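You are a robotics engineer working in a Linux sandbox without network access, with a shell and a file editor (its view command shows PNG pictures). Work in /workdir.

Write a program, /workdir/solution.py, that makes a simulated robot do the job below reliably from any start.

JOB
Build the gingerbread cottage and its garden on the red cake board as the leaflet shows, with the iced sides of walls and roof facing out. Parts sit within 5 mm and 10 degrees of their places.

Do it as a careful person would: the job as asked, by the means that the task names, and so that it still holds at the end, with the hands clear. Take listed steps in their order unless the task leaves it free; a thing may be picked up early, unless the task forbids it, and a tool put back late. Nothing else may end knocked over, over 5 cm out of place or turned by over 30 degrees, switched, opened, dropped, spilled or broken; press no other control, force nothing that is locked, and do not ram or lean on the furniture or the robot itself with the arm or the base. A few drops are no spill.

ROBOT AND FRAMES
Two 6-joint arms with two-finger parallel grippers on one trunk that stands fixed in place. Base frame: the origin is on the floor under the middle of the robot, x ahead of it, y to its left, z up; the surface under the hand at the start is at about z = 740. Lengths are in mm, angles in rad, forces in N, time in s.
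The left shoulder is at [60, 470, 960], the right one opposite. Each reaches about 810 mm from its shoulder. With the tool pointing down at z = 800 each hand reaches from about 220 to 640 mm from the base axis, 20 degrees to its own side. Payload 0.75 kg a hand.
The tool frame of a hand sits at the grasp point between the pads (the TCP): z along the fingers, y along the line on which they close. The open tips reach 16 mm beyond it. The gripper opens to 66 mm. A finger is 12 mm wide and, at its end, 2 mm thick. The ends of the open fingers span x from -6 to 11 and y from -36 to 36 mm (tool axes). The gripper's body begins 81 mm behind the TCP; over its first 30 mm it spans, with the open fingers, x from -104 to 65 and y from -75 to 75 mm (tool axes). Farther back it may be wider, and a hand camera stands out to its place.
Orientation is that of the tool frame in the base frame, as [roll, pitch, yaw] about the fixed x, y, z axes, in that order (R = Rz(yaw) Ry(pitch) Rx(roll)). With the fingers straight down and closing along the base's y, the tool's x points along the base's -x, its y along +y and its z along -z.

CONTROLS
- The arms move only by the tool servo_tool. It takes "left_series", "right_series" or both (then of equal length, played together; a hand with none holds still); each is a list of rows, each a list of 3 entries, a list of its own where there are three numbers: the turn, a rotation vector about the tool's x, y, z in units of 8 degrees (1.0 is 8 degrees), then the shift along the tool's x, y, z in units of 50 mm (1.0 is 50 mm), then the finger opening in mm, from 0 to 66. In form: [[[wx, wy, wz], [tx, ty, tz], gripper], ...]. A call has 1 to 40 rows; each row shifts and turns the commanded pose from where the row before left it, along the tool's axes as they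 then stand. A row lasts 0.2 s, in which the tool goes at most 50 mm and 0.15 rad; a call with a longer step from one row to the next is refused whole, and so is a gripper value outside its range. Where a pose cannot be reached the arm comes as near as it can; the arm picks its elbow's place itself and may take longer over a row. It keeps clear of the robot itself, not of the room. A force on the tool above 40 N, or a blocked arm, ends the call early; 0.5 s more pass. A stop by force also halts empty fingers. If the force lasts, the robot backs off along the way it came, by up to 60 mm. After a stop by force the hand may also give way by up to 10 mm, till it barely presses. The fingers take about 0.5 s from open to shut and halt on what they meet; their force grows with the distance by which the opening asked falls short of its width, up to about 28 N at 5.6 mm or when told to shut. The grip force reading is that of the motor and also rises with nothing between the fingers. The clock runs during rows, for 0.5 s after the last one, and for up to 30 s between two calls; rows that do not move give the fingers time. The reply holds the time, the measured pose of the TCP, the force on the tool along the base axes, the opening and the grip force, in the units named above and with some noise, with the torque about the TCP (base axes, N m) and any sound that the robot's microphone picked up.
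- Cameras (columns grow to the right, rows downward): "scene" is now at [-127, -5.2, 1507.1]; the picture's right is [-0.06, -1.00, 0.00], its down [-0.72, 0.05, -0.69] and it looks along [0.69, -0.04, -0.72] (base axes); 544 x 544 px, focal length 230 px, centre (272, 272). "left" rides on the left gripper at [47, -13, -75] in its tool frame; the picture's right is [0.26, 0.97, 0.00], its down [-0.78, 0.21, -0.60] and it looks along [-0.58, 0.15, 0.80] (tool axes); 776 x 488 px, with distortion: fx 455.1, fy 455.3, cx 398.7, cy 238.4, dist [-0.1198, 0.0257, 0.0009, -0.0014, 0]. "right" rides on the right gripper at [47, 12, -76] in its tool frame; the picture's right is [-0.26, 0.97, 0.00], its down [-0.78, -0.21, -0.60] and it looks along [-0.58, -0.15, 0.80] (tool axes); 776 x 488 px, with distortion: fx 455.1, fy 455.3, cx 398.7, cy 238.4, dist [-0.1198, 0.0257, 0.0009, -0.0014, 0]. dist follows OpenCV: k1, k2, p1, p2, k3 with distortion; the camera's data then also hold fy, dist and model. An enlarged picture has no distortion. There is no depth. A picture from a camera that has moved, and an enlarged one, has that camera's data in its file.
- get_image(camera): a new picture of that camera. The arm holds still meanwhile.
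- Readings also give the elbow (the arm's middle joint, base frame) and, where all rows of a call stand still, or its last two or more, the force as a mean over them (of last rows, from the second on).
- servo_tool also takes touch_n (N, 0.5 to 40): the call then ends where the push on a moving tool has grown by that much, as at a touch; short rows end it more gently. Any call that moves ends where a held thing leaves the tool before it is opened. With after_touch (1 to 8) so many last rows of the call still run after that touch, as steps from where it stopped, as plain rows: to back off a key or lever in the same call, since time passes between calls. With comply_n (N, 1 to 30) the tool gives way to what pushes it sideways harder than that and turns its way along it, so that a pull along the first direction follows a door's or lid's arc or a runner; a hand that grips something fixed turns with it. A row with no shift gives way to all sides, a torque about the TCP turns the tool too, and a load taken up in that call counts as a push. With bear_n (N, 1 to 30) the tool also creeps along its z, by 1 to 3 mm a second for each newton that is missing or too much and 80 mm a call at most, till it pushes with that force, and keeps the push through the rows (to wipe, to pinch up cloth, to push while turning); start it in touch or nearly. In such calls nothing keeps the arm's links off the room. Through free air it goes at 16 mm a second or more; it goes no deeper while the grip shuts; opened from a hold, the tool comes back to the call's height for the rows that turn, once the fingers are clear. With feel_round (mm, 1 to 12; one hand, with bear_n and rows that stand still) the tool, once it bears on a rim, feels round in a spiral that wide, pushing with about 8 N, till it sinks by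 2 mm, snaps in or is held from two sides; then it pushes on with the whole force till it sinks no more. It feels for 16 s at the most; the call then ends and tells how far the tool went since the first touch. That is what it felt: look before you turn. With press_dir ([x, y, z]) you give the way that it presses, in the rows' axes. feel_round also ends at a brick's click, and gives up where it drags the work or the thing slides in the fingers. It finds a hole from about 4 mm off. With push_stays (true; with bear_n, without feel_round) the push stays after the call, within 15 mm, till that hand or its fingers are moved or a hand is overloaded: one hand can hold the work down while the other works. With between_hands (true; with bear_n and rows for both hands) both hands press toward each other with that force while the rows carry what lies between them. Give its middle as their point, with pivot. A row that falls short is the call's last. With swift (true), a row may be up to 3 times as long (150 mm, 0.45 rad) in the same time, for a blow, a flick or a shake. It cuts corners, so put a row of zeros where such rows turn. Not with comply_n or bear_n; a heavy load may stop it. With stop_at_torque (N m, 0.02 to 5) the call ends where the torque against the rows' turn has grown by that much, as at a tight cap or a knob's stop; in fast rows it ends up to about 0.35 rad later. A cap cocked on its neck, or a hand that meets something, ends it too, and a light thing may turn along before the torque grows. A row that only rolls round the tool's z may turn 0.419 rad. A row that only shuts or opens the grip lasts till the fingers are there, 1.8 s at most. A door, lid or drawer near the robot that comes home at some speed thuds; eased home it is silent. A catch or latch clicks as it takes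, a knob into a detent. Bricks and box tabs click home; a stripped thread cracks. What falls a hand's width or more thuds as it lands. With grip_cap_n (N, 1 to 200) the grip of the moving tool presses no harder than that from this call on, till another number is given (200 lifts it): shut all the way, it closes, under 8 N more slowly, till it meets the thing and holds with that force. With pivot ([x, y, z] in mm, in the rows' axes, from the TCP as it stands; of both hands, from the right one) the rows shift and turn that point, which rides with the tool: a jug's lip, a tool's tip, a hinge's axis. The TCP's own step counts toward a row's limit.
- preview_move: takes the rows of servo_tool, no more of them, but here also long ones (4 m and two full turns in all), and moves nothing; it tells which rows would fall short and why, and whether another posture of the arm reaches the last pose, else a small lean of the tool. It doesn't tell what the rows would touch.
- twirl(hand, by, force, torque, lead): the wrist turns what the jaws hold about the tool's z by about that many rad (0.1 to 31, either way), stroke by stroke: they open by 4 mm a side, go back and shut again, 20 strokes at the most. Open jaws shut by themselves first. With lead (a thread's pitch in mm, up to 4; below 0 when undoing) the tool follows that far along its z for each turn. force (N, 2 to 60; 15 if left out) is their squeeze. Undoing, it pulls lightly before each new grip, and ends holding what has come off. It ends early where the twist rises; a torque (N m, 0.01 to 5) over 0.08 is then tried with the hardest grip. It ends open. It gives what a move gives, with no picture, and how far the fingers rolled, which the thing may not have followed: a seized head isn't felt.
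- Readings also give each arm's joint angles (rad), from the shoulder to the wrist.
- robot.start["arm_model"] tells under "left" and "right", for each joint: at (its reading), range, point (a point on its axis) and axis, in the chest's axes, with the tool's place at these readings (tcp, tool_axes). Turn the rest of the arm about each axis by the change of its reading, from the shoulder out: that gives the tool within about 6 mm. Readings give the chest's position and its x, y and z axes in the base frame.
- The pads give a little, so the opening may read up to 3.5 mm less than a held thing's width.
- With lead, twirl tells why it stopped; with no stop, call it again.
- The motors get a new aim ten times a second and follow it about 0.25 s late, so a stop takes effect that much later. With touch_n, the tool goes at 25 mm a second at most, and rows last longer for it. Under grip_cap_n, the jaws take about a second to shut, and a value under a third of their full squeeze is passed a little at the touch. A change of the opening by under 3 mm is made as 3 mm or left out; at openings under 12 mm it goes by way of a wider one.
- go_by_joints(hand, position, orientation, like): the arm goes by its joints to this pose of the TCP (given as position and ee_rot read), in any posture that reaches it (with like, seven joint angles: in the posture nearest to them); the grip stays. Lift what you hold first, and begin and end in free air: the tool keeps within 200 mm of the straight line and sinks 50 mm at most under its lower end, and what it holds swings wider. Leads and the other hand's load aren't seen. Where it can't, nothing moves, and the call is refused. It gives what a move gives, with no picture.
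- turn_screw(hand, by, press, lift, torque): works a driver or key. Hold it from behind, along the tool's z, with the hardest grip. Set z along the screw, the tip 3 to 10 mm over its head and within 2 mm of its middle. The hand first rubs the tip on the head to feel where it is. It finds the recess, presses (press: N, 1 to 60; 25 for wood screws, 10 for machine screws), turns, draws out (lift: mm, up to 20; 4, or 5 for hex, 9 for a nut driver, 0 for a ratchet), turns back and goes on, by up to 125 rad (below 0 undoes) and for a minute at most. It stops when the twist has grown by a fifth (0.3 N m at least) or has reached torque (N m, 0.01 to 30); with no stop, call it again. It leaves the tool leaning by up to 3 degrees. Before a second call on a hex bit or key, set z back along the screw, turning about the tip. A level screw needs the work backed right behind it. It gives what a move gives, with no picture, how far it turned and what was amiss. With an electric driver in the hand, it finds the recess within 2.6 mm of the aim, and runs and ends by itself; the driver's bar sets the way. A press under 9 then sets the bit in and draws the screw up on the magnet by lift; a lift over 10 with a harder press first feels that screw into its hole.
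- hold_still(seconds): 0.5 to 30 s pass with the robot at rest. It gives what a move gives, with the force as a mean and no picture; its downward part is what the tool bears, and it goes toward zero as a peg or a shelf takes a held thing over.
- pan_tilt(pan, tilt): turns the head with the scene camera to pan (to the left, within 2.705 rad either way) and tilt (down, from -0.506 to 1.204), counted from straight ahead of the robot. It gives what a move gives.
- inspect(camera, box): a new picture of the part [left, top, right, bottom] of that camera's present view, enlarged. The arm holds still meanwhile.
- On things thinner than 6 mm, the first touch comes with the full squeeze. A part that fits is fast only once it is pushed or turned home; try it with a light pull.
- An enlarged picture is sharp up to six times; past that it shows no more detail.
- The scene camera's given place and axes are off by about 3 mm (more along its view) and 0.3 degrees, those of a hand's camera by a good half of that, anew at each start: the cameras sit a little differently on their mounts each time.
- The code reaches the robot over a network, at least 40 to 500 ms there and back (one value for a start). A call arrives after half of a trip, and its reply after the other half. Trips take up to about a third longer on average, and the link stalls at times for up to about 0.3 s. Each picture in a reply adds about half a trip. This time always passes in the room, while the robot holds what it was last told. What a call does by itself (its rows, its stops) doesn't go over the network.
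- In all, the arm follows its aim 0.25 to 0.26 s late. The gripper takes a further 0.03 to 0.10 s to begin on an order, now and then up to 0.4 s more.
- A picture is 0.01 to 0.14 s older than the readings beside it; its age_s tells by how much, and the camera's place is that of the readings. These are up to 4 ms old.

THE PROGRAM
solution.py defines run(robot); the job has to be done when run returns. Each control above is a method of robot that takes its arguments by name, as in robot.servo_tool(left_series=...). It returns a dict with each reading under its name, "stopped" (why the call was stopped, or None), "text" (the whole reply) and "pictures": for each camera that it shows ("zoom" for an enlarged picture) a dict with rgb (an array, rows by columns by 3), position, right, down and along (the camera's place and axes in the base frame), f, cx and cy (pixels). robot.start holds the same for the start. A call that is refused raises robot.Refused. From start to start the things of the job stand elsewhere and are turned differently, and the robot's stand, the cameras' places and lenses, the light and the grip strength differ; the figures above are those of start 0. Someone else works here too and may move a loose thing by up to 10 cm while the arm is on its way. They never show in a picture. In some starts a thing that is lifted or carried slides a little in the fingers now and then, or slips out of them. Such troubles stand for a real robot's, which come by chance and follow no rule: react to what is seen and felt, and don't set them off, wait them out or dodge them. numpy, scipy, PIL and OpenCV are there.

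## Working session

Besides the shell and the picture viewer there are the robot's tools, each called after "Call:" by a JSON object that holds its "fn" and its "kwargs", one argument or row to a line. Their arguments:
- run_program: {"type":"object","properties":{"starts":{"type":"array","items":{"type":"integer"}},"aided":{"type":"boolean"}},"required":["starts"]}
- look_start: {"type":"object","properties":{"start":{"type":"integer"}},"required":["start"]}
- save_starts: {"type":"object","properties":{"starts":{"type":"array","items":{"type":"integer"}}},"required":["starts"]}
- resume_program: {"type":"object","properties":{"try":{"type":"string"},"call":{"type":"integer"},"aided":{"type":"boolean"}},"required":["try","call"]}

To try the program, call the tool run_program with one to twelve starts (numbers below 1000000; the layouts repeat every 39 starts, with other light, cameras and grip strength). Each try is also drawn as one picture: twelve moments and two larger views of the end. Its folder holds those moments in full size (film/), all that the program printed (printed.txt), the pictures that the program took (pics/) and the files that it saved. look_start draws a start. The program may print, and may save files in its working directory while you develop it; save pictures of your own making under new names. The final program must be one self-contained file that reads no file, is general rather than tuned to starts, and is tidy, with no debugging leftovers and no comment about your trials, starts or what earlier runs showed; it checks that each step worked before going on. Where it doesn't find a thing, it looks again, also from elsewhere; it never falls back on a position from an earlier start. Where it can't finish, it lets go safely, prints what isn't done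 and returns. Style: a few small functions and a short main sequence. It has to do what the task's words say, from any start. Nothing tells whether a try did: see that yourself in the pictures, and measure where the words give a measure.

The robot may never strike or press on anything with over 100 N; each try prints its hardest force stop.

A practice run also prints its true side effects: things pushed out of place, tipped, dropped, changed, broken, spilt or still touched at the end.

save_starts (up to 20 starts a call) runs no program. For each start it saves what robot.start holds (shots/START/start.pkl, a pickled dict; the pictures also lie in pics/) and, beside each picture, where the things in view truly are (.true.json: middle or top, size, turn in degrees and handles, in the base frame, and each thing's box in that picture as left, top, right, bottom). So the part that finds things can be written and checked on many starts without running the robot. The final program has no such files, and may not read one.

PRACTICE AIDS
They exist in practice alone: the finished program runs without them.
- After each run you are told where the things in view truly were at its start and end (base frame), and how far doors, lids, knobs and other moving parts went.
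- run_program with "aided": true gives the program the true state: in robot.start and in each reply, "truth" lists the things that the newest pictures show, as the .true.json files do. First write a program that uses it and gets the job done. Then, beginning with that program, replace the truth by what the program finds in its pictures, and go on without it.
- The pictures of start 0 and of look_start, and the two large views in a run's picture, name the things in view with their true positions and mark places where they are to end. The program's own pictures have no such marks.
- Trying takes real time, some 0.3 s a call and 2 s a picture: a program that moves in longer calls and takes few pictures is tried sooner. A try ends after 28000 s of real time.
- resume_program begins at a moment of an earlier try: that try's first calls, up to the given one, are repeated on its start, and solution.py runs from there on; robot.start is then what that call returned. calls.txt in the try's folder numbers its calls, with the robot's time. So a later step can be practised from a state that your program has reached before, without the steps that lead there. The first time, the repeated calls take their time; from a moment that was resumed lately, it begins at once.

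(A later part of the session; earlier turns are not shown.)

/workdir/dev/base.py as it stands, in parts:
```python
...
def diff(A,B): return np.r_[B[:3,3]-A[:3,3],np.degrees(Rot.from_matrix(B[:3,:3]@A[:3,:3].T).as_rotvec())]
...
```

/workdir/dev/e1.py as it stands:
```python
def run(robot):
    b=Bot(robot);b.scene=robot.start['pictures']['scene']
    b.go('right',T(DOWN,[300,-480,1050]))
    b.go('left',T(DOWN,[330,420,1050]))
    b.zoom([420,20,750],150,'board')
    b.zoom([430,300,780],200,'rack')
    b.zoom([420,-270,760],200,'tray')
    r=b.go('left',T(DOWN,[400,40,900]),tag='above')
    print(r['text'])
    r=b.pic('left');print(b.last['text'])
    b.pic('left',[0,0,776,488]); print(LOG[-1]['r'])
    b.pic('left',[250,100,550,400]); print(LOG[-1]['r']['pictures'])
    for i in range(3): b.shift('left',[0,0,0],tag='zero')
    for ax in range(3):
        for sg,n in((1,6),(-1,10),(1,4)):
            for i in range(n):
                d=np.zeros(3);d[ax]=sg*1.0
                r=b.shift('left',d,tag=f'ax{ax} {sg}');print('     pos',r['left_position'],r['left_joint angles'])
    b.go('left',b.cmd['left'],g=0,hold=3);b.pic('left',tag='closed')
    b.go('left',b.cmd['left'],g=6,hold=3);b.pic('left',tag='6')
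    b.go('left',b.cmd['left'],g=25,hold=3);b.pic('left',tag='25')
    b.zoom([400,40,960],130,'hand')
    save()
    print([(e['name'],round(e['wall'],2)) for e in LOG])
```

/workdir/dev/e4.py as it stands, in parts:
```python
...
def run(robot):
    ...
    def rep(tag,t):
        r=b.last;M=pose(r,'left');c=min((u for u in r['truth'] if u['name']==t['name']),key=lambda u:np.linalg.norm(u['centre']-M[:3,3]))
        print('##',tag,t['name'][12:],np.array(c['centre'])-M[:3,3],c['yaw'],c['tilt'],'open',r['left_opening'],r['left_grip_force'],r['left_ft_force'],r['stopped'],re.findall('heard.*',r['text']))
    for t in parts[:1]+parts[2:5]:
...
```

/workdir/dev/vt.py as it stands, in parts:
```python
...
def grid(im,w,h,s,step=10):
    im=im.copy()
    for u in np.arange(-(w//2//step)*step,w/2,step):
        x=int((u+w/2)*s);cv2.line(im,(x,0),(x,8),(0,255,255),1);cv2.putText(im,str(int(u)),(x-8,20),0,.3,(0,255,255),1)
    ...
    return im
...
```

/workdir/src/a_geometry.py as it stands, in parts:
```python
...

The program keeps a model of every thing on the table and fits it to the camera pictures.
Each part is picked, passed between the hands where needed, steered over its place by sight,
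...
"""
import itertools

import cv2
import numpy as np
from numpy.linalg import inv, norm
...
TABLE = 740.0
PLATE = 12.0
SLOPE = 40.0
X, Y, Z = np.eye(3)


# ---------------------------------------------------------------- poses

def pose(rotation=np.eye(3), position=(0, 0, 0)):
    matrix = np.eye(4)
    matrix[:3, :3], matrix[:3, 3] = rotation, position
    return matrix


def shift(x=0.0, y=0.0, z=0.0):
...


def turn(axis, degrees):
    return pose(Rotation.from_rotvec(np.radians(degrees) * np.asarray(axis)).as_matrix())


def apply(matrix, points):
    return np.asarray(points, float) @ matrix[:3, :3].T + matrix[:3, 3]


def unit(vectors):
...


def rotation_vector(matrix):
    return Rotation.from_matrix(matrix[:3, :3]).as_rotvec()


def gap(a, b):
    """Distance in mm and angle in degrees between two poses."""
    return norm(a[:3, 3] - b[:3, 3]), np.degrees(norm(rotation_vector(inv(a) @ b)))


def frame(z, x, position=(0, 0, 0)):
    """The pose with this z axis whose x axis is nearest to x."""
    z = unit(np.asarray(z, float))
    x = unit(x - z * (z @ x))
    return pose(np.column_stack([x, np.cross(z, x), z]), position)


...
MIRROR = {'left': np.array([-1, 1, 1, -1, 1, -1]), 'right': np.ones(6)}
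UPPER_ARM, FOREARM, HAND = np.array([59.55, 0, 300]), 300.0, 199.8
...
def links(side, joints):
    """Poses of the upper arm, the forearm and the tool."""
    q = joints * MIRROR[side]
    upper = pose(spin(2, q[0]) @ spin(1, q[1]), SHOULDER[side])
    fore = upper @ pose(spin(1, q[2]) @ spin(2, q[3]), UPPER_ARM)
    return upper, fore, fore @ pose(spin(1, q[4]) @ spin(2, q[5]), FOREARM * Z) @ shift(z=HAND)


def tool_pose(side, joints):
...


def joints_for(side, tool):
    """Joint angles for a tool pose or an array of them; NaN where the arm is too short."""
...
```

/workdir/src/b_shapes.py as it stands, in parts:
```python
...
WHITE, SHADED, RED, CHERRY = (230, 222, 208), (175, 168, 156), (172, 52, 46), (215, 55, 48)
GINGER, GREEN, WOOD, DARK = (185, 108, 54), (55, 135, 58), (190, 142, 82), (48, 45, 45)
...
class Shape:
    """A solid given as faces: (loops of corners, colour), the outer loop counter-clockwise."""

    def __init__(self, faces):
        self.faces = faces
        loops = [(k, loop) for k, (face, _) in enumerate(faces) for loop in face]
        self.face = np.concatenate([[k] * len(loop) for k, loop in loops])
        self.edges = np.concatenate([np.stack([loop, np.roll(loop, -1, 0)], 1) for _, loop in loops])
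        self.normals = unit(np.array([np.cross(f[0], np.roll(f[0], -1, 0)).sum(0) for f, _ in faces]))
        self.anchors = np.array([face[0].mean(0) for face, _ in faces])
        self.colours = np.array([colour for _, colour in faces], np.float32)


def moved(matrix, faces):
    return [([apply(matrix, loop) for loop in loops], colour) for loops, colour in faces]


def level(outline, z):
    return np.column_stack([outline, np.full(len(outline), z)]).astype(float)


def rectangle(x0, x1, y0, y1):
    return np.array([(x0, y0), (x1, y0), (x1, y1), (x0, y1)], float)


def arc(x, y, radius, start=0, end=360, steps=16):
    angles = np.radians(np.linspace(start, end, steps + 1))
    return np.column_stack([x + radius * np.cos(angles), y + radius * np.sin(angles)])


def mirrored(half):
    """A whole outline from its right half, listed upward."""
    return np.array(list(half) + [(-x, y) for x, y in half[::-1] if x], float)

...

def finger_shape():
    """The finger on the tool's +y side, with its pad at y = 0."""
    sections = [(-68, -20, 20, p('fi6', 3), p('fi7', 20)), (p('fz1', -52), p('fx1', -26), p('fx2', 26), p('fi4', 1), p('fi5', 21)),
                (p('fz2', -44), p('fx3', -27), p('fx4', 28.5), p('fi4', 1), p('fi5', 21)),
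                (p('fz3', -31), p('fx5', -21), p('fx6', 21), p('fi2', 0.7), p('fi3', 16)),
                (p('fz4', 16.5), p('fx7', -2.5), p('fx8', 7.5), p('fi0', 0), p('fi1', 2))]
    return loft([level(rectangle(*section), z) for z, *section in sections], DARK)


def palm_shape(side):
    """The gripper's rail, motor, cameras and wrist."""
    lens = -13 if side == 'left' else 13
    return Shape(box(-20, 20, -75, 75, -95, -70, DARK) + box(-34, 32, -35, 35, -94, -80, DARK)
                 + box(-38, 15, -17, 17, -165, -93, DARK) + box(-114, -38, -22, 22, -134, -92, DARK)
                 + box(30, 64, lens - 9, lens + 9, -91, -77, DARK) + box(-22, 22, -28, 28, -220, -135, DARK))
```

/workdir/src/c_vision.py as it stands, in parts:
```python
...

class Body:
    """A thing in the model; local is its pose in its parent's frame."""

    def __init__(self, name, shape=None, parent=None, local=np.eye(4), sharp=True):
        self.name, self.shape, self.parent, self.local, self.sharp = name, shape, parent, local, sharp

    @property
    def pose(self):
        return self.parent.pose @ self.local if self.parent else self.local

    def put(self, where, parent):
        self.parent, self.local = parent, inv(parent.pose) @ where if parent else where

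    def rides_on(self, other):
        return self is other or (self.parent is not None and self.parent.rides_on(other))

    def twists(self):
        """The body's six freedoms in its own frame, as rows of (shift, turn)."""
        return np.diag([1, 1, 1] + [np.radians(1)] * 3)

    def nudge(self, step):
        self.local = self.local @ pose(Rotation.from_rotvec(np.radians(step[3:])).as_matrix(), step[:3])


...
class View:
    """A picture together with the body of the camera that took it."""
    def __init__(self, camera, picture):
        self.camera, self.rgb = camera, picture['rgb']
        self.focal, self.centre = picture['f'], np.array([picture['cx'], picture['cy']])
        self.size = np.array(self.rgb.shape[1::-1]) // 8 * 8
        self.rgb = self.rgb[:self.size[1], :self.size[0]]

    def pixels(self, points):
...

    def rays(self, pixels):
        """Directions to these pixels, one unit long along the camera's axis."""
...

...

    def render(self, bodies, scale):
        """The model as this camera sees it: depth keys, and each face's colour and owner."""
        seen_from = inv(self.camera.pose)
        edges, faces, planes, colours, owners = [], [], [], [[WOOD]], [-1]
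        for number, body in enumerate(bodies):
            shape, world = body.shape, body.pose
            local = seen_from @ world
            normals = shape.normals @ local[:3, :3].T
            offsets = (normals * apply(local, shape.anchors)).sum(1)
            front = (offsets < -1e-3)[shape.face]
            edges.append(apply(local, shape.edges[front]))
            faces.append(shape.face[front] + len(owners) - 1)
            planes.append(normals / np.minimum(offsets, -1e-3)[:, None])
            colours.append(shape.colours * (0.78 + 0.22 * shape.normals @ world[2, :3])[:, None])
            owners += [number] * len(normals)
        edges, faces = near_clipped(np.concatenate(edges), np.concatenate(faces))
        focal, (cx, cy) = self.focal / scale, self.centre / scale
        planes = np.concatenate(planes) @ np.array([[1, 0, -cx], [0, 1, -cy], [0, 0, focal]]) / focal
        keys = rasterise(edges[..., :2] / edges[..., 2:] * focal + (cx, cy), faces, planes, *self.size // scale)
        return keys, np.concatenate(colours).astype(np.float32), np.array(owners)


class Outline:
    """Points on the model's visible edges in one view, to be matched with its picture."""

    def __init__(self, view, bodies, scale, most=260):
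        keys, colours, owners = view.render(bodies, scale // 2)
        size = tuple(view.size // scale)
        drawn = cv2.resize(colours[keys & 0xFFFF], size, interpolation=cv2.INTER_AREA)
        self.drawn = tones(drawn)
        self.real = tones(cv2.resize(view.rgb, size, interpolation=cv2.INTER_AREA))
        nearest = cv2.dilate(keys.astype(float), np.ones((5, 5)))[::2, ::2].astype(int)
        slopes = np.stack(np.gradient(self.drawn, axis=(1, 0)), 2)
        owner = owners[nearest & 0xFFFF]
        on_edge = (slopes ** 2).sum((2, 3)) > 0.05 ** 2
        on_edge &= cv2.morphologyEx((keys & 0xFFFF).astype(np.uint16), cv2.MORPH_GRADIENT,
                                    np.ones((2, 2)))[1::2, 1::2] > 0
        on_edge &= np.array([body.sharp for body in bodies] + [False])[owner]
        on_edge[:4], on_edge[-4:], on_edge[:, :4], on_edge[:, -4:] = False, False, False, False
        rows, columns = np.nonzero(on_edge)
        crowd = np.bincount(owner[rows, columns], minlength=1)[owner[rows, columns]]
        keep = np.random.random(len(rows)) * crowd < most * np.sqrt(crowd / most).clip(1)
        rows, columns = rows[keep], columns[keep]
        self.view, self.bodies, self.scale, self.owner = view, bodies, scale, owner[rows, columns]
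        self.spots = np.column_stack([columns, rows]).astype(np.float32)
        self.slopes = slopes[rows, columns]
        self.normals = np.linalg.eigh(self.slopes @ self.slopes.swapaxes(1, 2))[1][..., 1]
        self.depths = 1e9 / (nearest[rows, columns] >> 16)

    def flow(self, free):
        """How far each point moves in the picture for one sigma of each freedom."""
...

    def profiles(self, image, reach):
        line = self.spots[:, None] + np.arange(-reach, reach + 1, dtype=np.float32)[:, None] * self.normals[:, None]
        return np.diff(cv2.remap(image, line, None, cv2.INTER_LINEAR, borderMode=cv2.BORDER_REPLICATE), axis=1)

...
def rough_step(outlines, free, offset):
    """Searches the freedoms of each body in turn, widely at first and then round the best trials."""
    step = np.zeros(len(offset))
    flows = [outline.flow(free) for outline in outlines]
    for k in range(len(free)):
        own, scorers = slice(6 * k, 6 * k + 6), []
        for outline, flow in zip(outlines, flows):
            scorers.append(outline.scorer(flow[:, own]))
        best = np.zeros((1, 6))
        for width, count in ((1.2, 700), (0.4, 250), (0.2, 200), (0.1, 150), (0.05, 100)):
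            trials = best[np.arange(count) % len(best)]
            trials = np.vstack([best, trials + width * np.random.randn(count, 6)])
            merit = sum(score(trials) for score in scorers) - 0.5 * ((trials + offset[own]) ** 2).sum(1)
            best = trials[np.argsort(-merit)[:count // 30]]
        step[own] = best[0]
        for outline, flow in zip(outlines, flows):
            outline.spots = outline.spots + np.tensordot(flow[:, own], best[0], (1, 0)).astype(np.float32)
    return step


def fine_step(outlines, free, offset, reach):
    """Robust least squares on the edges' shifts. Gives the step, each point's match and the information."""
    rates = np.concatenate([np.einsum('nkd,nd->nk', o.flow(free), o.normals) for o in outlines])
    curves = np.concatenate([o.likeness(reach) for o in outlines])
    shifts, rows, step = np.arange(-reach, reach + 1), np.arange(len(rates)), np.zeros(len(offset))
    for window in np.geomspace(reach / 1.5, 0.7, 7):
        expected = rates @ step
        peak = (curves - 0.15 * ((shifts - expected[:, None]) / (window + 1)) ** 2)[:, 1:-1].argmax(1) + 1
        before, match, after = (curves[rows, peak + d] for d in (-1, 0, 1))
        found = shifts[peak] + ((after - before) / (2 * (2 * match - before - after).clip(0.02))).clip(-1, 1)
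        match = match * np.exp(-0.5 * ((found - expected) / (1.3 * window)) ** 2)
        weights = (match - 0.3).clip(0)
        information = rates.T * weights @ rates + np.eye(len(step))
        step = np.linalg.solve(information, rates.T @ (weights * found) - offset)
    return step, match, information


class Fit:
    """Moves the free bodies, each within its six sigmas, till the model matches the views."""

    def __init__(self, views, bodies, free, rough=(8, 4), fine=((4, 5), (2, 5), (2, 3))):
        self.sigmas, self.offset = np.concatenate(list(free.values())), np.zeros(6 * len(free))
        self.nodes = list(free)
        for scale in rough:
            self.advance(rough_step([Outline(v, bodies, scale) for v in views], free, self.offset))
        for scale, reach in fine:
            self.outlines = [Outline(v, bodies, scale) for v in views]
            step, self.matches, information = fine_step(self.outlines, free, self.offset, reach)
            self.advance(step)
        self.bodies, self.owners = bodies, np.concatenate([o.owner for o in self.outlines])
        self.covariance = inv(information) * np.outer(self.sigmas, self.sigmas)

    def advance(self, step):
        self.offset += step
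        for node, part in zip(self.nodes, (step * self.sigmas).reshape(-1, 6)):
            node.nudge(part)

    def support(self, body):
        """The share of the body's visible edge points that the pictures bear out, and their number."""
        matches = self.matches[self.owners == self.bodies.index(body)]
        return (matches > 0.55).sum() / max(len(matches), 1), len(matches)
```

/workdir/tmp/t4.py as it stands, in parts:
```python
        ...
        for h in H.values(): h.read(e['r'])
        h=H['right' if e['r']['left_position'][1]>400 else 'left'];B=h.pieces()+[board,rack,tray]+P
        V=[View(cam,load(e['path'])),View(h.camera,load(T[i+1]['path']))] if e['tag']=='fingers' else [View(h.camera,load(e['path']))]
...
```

```bash
cd /workdir && python - <<'E'
import re
f='src/a_geometry.py';s=open(f).read()
s=s.replace("import itertools\n","import itertools\nfrom collections import namedtuple\nfrom functools import cached_property\n")
s=s.replace('''X, Y, Z = np.eye(3)

''','''X, Y, Z = np.eye(3)
RANDOM = np.random.default_rng(1)


class Setback(Exception):
    """A step didn't work, so it has to be looked at and tried again."""

''',1)
s=s.replace('''    matrix = np.eye(4)
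    matrix[:3, :3], matrix[:3, 3] = rotation, position
''','''    matrix = np.zeros(np.shape(rotation)[:-2] + (4, 4))
    matrix[..., :3, :3], matrix[..., :3, 3], matrix[..., 3, 3] = rotation, position, 1
''')
s=s.replace("np.radians(degrees) * np.asarray(axis)","np.multiply.outer(np.radians(degrees), axis)")
s=s.replace('''    return np.asarray(points, float) @ matrix[:3, :3].T + matrix[:3, 3]
''','''    offset = matrix[:3, 3] if matrix.ndim == 2 else matrix[:, None, :3, 3]
    return np.asarray(points, float) @ matrix[..., :3, :3].swapaxes(-1, -2) + offset
''')
s=s.replace("Rotation.from_matrix(matrix[:3, :3])","Rotation.from_matrix(matrix[..., :3, :3])")
s=s.replace("return norm(a[:3, 3] - b[:3, 3]), np.degrees(norm(rotation_vector(inv(a) @ b)))","return norm((a - b)[..., :3, 3], axis=-1), np.degrees(norm(rotation_vector(inv(a) @ b), axis=-1))")
s=s.replace('''    x = unit(x - z * (z @ x))
    return pose(np.column_stack([x, np.cross(z, x), z]), position)
''','''    x = unit(x - z * (z * x).sum(-1, keepdims=True))
    return pose(np.stack([x, np.cross(z, x), z], -1), position)


def straight(a, b, count):
    """Poses along the straight way from a to b."""
    step, shares = inv(a) @ b, np.linspace(0, 1, count)[:, None]
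    return a @ pose(Rotation.from_rotvec(shares * rotation_vector(step)).as_matrix(), shares * step[:3, 3])


def thinned(points, spacing):
    """One of the points from each cell of a grid."""
    return points[np.unique(np.round(points / spacing), axis=0, return_index=True)[1]]
''')
s=s.replace("    q = joints * MIRROR[side]\n    upper","    q = (joints * MIRROR[side]).T\n    upper")
open(f,'w').write(s)

f='src/b_shapes.py';s=open(f).read()
s=s.replace('''    def __init__(self, faces):
        self.faces = faces
''','''    def __init__(self, faces, grain=3):
        self.faces, self.grain = faces, grain
''')
s=s.replace('''for _, colour in faces], np.float32)

''','''for _, colour in faces], np.float32)
        low, high = self.edges.min((0, 1)), self.edges.max((0, 1))
        self.middle, self.radius = (low + high) / 2, norm(high - low) / 2

    @cached_property
    def cloud(self):
        """Points all over the surface."""
        points = []
        for (loops, _), normal in zip(self.faces, self.normals):
            plane = frame(normal, loops[0][1] - loops[0][0], loops[0][0])
            spots, inset = insets([apply(inv(plane), loop)[:, :2] for loop in loops], self.grain)
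            points.append(apply(plane, level(spots[inset > -0.7], 0)))
        return thinned(np.concatenate(points), 0.7 * self.grain)


def insets(loops, spacing):
    """A grid over a flat face with holes, and how far within its edges each spot lies."""
    ranges = [np.linspace(a, b, int((b - a) / spacing) + 2) for a, b in zip(loops[0].min(0), loops[0].max(0))]
    spots = list(itertools.product(*ranges))
    outer, *holes = [[cv2.pointPolygonTest(loop, spot, True) for spot in spots] for loop in map(np.float32, loops)]
    return np.array(spots), np.min([outer, *-np.array(holes)], 0)

''',1)
s=s.replace('''def finger_shape():''','''def leaflet_shape():
    return Shape(moved(shift(190, 0, -PLATE) @ turn(Y, 20), box(0, 4, -215, 215, 0, 297, WHITE)), grain=8)


def finger_shape():''')
s=s.replace("box(-22, 22, -28, 28, -220, -135, DARK))","box(-22, 22, -28, 28, -220, -135, DARK), grain=6)")
open(f,'w').write(s)

f='src/c_vision.py';s=open(f).read()
s=s.replace('''    def put(self''','''    @property
    def centre(self):
        return apply(self.pose, self.shape.middle)

    def put(self''',1)
s=s.replace('''        self.camera, self.rgb = camera, picture['rgb']
        self.focal, self.centre = picture['f'], np.array([picture['cx'], picture['cy']])
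''','''        self.camera, self.rgb = camera, picture['rgb']
        self.focal, self.centre = picture['f'], np.array([picture['cx'], picture['cy']])
''')
s=s.replace('''    def render(self, bodies, scale):''','''    def may_show(self, body):
        corners = self.rays([(0, 0), (self.size[0], 0), self.size, (0, self.size[1])])
        walls = unit(np.cross(corners, np.roll(corners, -1, 0)))
        return (walls @ (body.centre - self.camera.pose[:3, 3])).min() > -body.shape.radius

    def render(self, bodies, scale):''')
s=s.replace('''        keys, colours, owners = view.render(bodies, scale // 2)
''','''        bodies = [body for body in bodies if view.may_show(body)] or bodies
        keys, colours, owners = view.render(bodies, scale // 2)
''')
s=s.replace("np.random.random(","RANDOM.random(").replace("np.random.randn(count, 6)","RANDOM.normal(size=(count, 6))")
s=s.replace('''    def profiles(self''','''    def rates(self, free):
        """The part of the flow that goes across the edges."""
        return np.einsum('nkd,nd->nk', self.flow(free), self.normals)

    def profiles(self''')
s=s.replace("np.einsum('nkd,nd->nk', o.flow(free), o.normals) for o in outlines","o.rates(free) for o in outlines")
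s=s.replace('''class Outline:''','''def camera_pose(picture):
    return frame(picture['along'], np.array(picture['right']), picture['position'])


class Camera(Body):
    """Takes enlarged pictures of a ball of space."""

    def __init__(self, robot, name, parent, local):
        super().__init__(name, None, parent, local)
        self.robot, self.whole = robot, View(self, robot.start['pictures'][name])

    def box(self, centre, radius):
        depth = max(apply(inv(self.pose), centre)[2], 1)
        size, half = self.whole.size, max(radius * self.whole.focal / depth, 20)
        half = np.minimum(half * size / size[1], size / 2)
        middle = self.whole.pixels(centre).clip(half, size - half)
        return np.concatenate([middle - half, middle + half])

    def snap(self, centre, radius):
        reply = self.robot.inspect(camera=self.name, box=self.box(centre, radius).tolist())
        return View(self, reply['pictures']['zoom'])

    def foresee(self, centre, radius):
        """The view that snap would give, without its picture."""
        box = self.box(centre, radius)
        zoom = self.whole.size[0] / (box[2] - box[0])
        cx, cy = (self.whole.centre - box[:2]) * zoom
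        return View(self, {'rgb': self.whole.rgb, 'f': self.whole.focal * zoom, 'cx': cx, 'cy': cy})


class Outline:''')
i=s.index('class Fit:')
s=s[:i]+'''class Fit:
    """Moves the free bodies, each within its six sigmas, till the model matches the views."""

    def __init__(self, views, bodies, free, rough=(8, 4), fine=((4, 5), (2, 5), (2, 3))):
        self.views, self.free = views, free
        self.sigmas, self.offset = np.concatenate(list(free.values())), np.zeros(6 * len(free))
        for scale in rough:
            self.advance(rough_step([Outline(v, bodies, scale) for v in views], free, self.offset))
        for scale, reach in fine:
            outlines = [Outline(v, bodies, scale) for v in views]
            step, matches, information = fine_step(outlines, free, self.offset, reach)
            self.advance(step)
        self.matched, self.state = matches > 0.55, snapshot(free)
        self.owners = np.concatenate([np.array(o.bodies)[o.owner] for o in outlines])
        self.sources = np.concatenate([[o.view] * len(o.owner) for o in outlines])

    def advance(self, step):
        self.offset += step
        for node, part in zip(self.free, (step * self.sigmas).reshape(-1, 6)):
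            node.nudge(part)

    def support(self, body):
        """The share of a body's visible edges that the pictures bear out."""
        own = self.owners == body
        return self.matched[own].sum() / (own.sum() + 10)

    def agreement(self, view):
        own = self.sources == view
        return (self.matched[own].sum() + 30) / (own.sum() + 50)

    def trust(self, body):
        return min([self.support(body)] + [self.agreement(view) for view in self.views])


def snapshot(nodes):
    return {node: dict(vars(node)) for node in nodes}


def restore(state):
    for node, values in state.items():
        vars(node).update(values)
        node.nudge(np.zeros(6))


def careful_fit(views, bodies, free, subject):
    """Fits, and searches again more widely as long as the pictures don't bear the result out."""
    start, fits = snapshot(free), []
    for width in (1, 2, 3, 4):
        restore(start)
        fits.append(Fit(views, bodies, {node: width * np.array(sigma) for node, sigma in free.items()}))
        if fits[-1].trust(subject) > SURE:
            break
    best = max(fits, key=lambda fit: fit.trust(subject) + fit.matched.mean() + 0.04 * (fit is fits[0]))
    restore(best.state)
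    return best
'''
s=s.replace('''class Body:''','''SURE, DOUBTFUL = 0.5, 0.3


class Body:''',1)
open(f,'w').write(s)
E
cat > src/d_hand.py <<'E'


# ---------------------------------------------------------------- hands

LOWEST = np.array([-2.9, -1.7, 0.52, -2.9, 0.25, -2.9])
HIGHEST = np.array([2.9, 1.18, 2.95, 2.9, 2.08, 2.9])
AT_EASE = np.array([0.3, 0.15, 0.45, 0.3, 0.45, 0.3])
PLAY = np.array([4.5, 11, 6, 4, 3, 5]) / 1000
BIAS_SIGMA = np.array([0.5, 0.6, 0.6, 1.2, 1.2, 1.2])
PAD = np.array([2.5, 0, 10])
GRIP_FORCE, WIDE_OPEN = 18, 66


def joint_readings(reply, side):
    return np.delete(reply[side + '_joint angles'], 2)


def pose_reading(reply, side):
    return pose(Rotation.from_euler('xyz', reply[side + '_ee_rot']).as_matrix(), reply[side + '_position'])


class Hand(Body):
    """An arm's tool. Its true joint angles are the readings plus a bias that is found by sight."""

    def __init__(self, robot, side):
        super().__init__(side, palm_shape(side), sharp=False)
        self.robot, self.side, self.other, self.load = robot, side, None, None
        self.bias, self.doubt = np.zeros(6), 3.0
        finger = finger_shape()
        twin = [([loop[::-1] * (1, -1, 1) for loop in loops], colour) for loops, colour in finger]
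        self.fingers = [Body('finger', Shape(faces), self) for faces in (finger, twin)]
        self.limbs = [Body('limb', Shape(box(-25, x, -25, 25, -20, 320, DARK), 12), sharp=False) for x in (80, 25)]
        self.pinch = Body('pinch', None, self, shift(*PAD))
        mount = inv(pose_reading(robot.start, side)) @ camera_pose(robot.start['pictures'][side])
        self.camera = Camera(robot, side, self, mount)
        self.read(robot.start)
        self.aim, self.way, self.jaws = self.joints, np.zeros(6), WIDE_OPEN

    def read(self, reply):
        self.joints, self.opening = joint_readings(reply, self.side), reply[self.side + '_opening']
        self.show(self.angles, self.opening)

    @property
    def angles(self):
        return self.joints + self.bias

    def show(self, angles, opening):
        """Sets the model of the arm to these true angles and this opening."""
        self.limbs[0].local, self.limbs[1].local, self.local = links(self.side, angles)
        for finger, sign in zip(self.fingers, (1, -1)):
            finger.local = shift(y=sign * opening / 2)

    def pieces(self):
        return [self] + self.fingers + self.limbs

    def twists(self):
        steps = inv(self.local) @ tool_pose(self.side, self.angles + np.eye(6) * np.radians(0.01))
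        return 100 * np.hstack([steps[:, :3, 3], rotation_vector(steps)])

    def nudge(self, step):
        self.bias = self.bias + np.radians(step)
        self.show(self.angles, self.opening)

    @cached_property
    def feelers(self):
        """Points on the shut gripper, densest at its tips, and the side to which each opens."""
        finger = self.fingers[0].shape.cloud
        finger = np.vstack([thinned(finger[finger[:, 2] > -12], 4), thinned(finger[finger[:, 2] <= -12], 10)])
        groups = [finger, finger * (1, -1, 1), thinned(self.shape.cloud, 18)]
        return np.vstack(groups), np.repeat([Y, -Y, 0 * Y], [len(group) for group in groups], 0)

    def hull(self, tools, openings):
        """The gripper's points at these tool poses, and the margin that each has to keep."""
        points, sides = self.feelers
        return apply(tools, points + np.multiply.outer(openings, sides) / 2), 0.08 * norm(points - PAD, axis=1)

    def strain(self, tools):
        """How hard each tool pose is on the joints; infinite where the arm can't take it."""
        joints = joints_for(self.side, tools) - self.bias
        slack = np.minimum(joints - LOWEST, HIGHEST - joints) / AT_EASE
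        return np.where((slack > 0).all(-1), ((1 - slack).clip(0) ** 2).sum(-1), np.inf)

    def play(self, aims):
        """Commands these joint angles, one a row."""
        poses = tool_pose(self.side, np.array([self.aim, *aims]))
        steps = inv(poses[:-1]) @ poses[1:]
        rows = [[spin.tolist(), move.tolist(), float(self.jaws)]
                for spin, move in zip(rotation_vector(steps) / np.radians(8), steps[:, :3, 3] / 50)]
        self.aim = aims[-1]
        for first in range(0, len(rows), 40):
            reply = self.robot.servo_tool(**{self.side + '_series': rows[first:first + 40]}, grip_cap_n=GRIP_FORCE)
            self.read(reply)
            self.other.read(reply)
            if reply['stopped'] or 'out of reach' in reply['text']:
                self.aim, self.way = self.joints, np.zeros(6)
                raise Setback(reply['stopped'] or f'the {self.side} arm fell short')

    def follow(self, path, pace):
        """Goes along true joint angles at pace mm a row. A joint that turns back is first taken over its play."""
        aims = [self.aim]
        for step in np.diff([self.angles, *path], axis=0):
            way = (self.way + step / 0.001).clip(-1, 1)
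            aims.append(aims[-1] + step + (way - self.way) * PLAY)
            self.way = way
        poses = tool_pose(self.side, np.array(aims))
        distances, degrees = gap(poses[:-1], poses[1:])
        progress = np.cumsum([0, *np.maximum(distances, 6 * degrees) / pace])
        self.doubt = max(self.doubt, min(self.doubt + progress[-1] * pace / 250, 1))
        count = int(progress[-1] + min(progress[-1], 3)) + 1
        speeds = np.minimum(np.minimum(np.arange(count) + 1, count - np.arange(count)), 3)
        rows = np.cumsum([*speeds, 0]) / speeds.sum() * progress[-1]
        self.play(np.column_stack([np.interp(rows, progress, joint) for joint in np.transpose(aims)]))

    def steer(self, target, pace=8, retouch=2):
        """Goes straight to a true tool pose, and then makes up what the readings fall short by."""
        for _ in range(1 + retouch):
            distance, degrees = gap(self.pose, target)
            path = joints_for(self.side, straight(self.pose, target, int(distance / 8 + degrees / 2) + 2))
            if np.isnan(path).any() or abs(np.diff(path, axis=0)).max() > 0.5:
                raise Setback(f'the {self.side} arm has no straight way')
            self.follow(path[1:], pace)
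            distance, degrees = gap(self.pose, target)
            if distance + 2 * degrees < 1.5:
                break

    def grip(self, opening):
        if opening != self.jaws:
            self.jaws = opening
            self.play([self.aim] * (2 if opening else 6))
E
cat > src/e_plan.py <<'E'


# ---------------------------------------------------------------- parts and their grasps

Grasps = namedtuple('Grasps', 'tools widths flaws')
Hold = namedtuple('Hold', 'hand tool width')
GAPE, STANDOFF, LIFT = 16, 55, 45


def pinches(shape, spots, closing, width, flaws=0.0):
    """Tool poses in a part's frame that pinch it at these spots, from all sides."""
    leans = turn(closing, np.arange(0, 360, 15))[:, None] @ frame(-Z, np.cross(Z, closing)) @ turn(Z, [0, 180])
    leans = leans.reshape(-1, 4, 4) @ shift(*-PAD)
    tools = np.concatenate([shift(*spot) @ leans for spot in spots])
    flaws = np.repeat(flaws + norm(spots - shape.middle, axis=1) / 80, len(leans))
    x, _, z = apply(inv(tools), thinned(shape.cloud, 5)).transpose(2, 0, 1)
    fits = (z > np.where(abs(x) < 14, -20, -52)).all(1)
    return Grasps(tools[fits], np.full(fits.sum(), width), flaws[fits])


def joined(*grasps):
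    return Grasps(*map(np.concatenate, zip(*grasps)))


def cookie_grasps(shape):
    spots, inset = insets([loop[:, ::2] for loop in shape.faces[0][0]], 1)
    rings = [np.insert(thinned(spots[abs(inset - depth) < 0.6], 17), 1, 0, 1) for depth in (5.5, 9, 14)]
    return joined(*[pinches(shape, ring, Y, 6, flaw) for ring, flaw in zip(rings, (0.7, 0.2, 0)) if len(ring)])


def chimney_grasps(shape):
    spots = np.array([(0, 0, 24), (0, 0, 28), (6, 0, 25), (-6, 0, 25)])
    return joined(pinches(shape, spots, Y, 26), pinches(shape, spots[:, [1, 0, 2]], X, 32))


def lollipop_grasps(shape):
    ball = [pinches(shape, [52.5 * Z], unit(Y + slant * Z), 21, abs(slant)) for slant in (0, 0.4, -0.4)]
    return joined(*ball, pinches(shape, [30 * Z], Y, 5))


def gumdrop_grasps(shape):
    return pinches(shape, [9 * Z, 12 * Z], Y, 17.5)


class Part(Body):
    """A part with its place on the board, the length of its way in, and the turns that leave it alike."""

    def __init__(self, name, shape, grasps, place, stroke, alike=1, way_out=Z):
        super().__init__(name, shape)
        self.grasps, self.place, self.stroke, self.way_out = grasps, place, stroke, way_out
        self.turns = turn(Z, np.arange(alike) * 360 / alike)

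    def over(self, seat, height):
        return seat @ shift(*height * self.way_out)


# ---------------------------------------------------------------- planning

class Obstacles:
    def __init__(self, bodies):
        points = np.concatenate([apply(body.pose, body.shape.cloud) for body in bodies])
        self.tree = cKDTree(points, 32, balanced_tree=False)

    def room(self, points, margins, most=12):
        """The least room, up to the most that matters, that sets of points have beyond their margins."""
        distances = self.tree.query(points, distance_upper_bound=most + np.max(margins))[0]
        return (np.minimum(distances, points[..., 2] - TABLE) - margins).min(-1).clip(max=most)


def crowding(room, least):
    return np.where(room > least, 1.5 * (1 - room / 12) ** 2, np.inf)


def access(hand, tools, widths, way_out, obstacles, least=2.5):
    """The cost of reaching these tool poses with open fingers, and of taking the way out from there."""
    stations = [tools, tools @ shift(z=-STANDOFF), shift(*way_out) @ tools]
    costs = np.max([hand.strain(station) for station in stations], 0)
    for station, gape in ((tools, GAPE), (tools @ shift(z=-25), GAPE), (shift(*20 * unit(way_out)) @ tools, 0)):
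        live = np.isfinite(costs)
        if live.any():
            room = obstacles.room(*hand.hull(station[live], np.broadcast_to(widths, live.shape)[live] + gape))
            costs[live] += crowding(room, least) / 2
    return costs


def favoured(costs, count):
    """Draws indices, those with low costs most often."""
    odds = np.exp((costs.min() - costs) / 0.5)
    return RANDOM.choice(len(costs), count, p=odds / odds.sum())


class Planner:
    """Finds the holds by which a part gets to its seat: one hold, or several with hand-overs between."""

    def __init__(self, part, seat, hands, obstacles, meeting):
        self.part, self.obstacles, self.meeting = part, obstacles, meeting
        self.seats, self.way_out = seat @ part.turns, seat[:3, :3] @ part.way_out * (part.stroke + 25)
        self.endings = {hand: self.costs(hand, self.seats, part.grasps, self.way_out).min(0) for hand in hands}

    def costs(self, hand, poses, grasps, way_out, least=2.5):
        return access(hand, poses[:, None] @ grasps.tools, grasps.widths, way_out, self.obstacles, least) + grasps.flaws

    def first_hold(self, way_out):
        """The best way to take the part from where it lies."""
        options, grasps = [], self.part.grasps
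        for hand in self.endings:
            costs = self.costs(hand, self.part.pose @ self.part.turns, grasps, way_out)
            starts = grasps._replace(tools=self.part.turns[costs.argmin(0)] @ grasps.tools, flaws=costs.min(0))
            options.append((hand, starts, starts.flaws + self.endings[hand]))
        return self.best(options)[0]

    def next_hold(self, hold):
        """The pose of the holding tool for a hand-over and the next hold; or the part's seat and None."""
        start = Grasps(hold.tool[None], np.array([hold.width]), np.zeros(1))
        costs = self.costs(hold.hand, self.seats, start, self.way_out, least=0.5)
        _, meeting, taker = self.best([(hold.hand, start, costs.min(0))])
        return (meeting, taker) if taker else (self.seats[costs.argmin()], None)

    def best(self, options):
        found = [(direct.min(), Hold(hand, *[g[direct.argmin()] for g in starts[:2]]), None, None)
                 for hand, starts, direct in options]
        for count, (hand, starts, _) in itertools.product((1, 2), options):
            if min(option[0] for option in found) > 3 * count + starts.flaws.min() + 1:
                found.append(self.relay(hand, starts, count))
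        cost, *plan = min(found, key=lambda option: option[0])
        if not np.isfinite(cost):
            raise Setback(f'no way to bring the {self.part.name} to its place')
        return plan

    def relay(self, hand, starts, count, tries=2500):
        """The best of many random chains of holds with this many hand-overs."""
        grasps, hands = self.part.grasps, [hand, hand.other, hand][:count + 1]
        prices = [starts.flaws] + [grasps.flaws] * (count - 1) + [self.endings[hands[-1]]]
        if not all(np.isfinite(price).any() for price in prices):
            return (np.inf,)
        picks = [favoured(price, tries) for price in prices]
        tools = [starts.tools[picks[0]]] + [RANDOM.choice(self.part.turns, tries) @ grasps.tools[k] for k in picks[1:]]
        widths = [starts.widths[picks[0]]] + [grasps.widths[k] for k in picks[1:]]
        meetings, strains = zip(*[self.meet(hands[k], inv(tools[k]) @ tools[k + 1]) for k in range(count)])
        costs = 3 * count + sum(strains) + sum(price[k] for price, k in zip(prices, picks))
        best = (np.inf,)
        for n in np.argsort(costs)[:700]:
            if costs[n] + 0.3 >= best[0]:
                break
            holds = [Hold(*values) for values in zip(hands, np.array(tools)[:, n], np.array(widths)[:, n])]
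            cost = costs[n] + sum(self.closeness(meetings[k][n], *holds[k:k + 2]) for k in range(count))
            if cost < best[0]:
                best = (cost, holds[0], meetings[0][n], holds[1])
        return best

    def meet(self, giver, offsets):
        """For each offset from the giving to the taking tool, the giver's easiest pose and the strain there."""
        pool = pose(Rotation.random(3000, RANDOM).as_matrix(), self.meeting)
        own = giver.strain(pool) + (pool[:, 2, 2] + 0.4).clip(0)
        choices = favoured(own, (len(offsets), 30))
        takers = pool[choices] @ offsets[:, None]
        strain = np.maximum(giver.other.strain(takers), giver.other.strain(takers @ shift(z=-STANDOFF)))
        strain += own[choices] + (takers[..., 2, 2] + 0.4).clip(0) + 3 * (offsets[:, None, 2, 2] - 0.2).clip(0)
        return pool[choices[np.arange(len(offsets)), strain.argmin(1)]], strain.min(1)

    def closeness(self, meeting, giver, taker):
        """The cost of two grippers' nearness to each other and to other things at a hand-over."""
        given, margins = giver.hand.hull(meeting, giver.width + GAPE / 2)
        taken, _ = taker.hand.hull(meeting @ inv(giver.tool) @ taker.tool, taker.width + GAPE / 2)
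        room = (cKDTree(given).query(taken, distance_upper_bound=30)[0] - margins).min().clip(max=12)
        if room > 4 and self.obstacles.room(np.stack([given, taken]), margins + 15).min() > 0:
            return crowding(room, 4)
        return np.inf


def sweep(corners):
    """Closely spaced joint angles along a path through these corners."""
    levers = np.array([600, 600, 450, 250, 250, 150])
    return np.concatenate([np.linspace(a, b, int(norm((b - a) * levers) / 15) + 2)[1:]
                           for a, b in zip(corners, corners[1:])])


def route(hand, goal, obstacles):
    """A path to these true joint angles that keeps the gripper, the forearm and the load clear."""
    points, margins = hand.hull(np.eye(4), hand.opening)
    if hand.load:
        load = apply(inv(hand.pose) @ hand.load.pose, thinned(hand.load.shape.cloud, 7))
        points, margins = np.vstack([points, load]), np.append(margins, np.full(len(load), 2))
    bone = np.outer(np.linspace(0, FOREARM, 9), Z)
    margins = np.append(margins, np.full(len(bone), 30))

    def room(angles):
        _, fore, tool = links(hand.side, angles)
        return obstacles.room(np.vstack([apply(tool, points), apply(fore, bone)]), margins, 26)

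    start, at_start, at_goal = hand.angles, room(hand.angles), room(goal)
    for attempt in range(400):
        lifts = RANDOM.uniform(0, min(0.05 * attempt, 0.7), (2, 1)) * np.eye(6)[1]
        vias = np.array([start, goal]) - lifts + RANDOM.normal(size=(2, 6)) * (attempt > 12) * RANDOM.uniform(0, 0.3)
        path = sweep([start, *vias.clip(np.minimum(LOWEST, goal), np.maximum(HIGHEST, goal)), goal])
        steps = np.arange(len(path))
        need = np.minimum(at_start - 4 + 2 * steps, at_goal - 4 + 2 * steps[::-1]).clip(max=25 - attempt / 30)
        if all(room(path[k]) >= need[k] for k in RANDOM.permutation(steps)):
            return path
    raise Setback(f'no free way for the {hand.side} arm')
E
```

```text
(no output)
```

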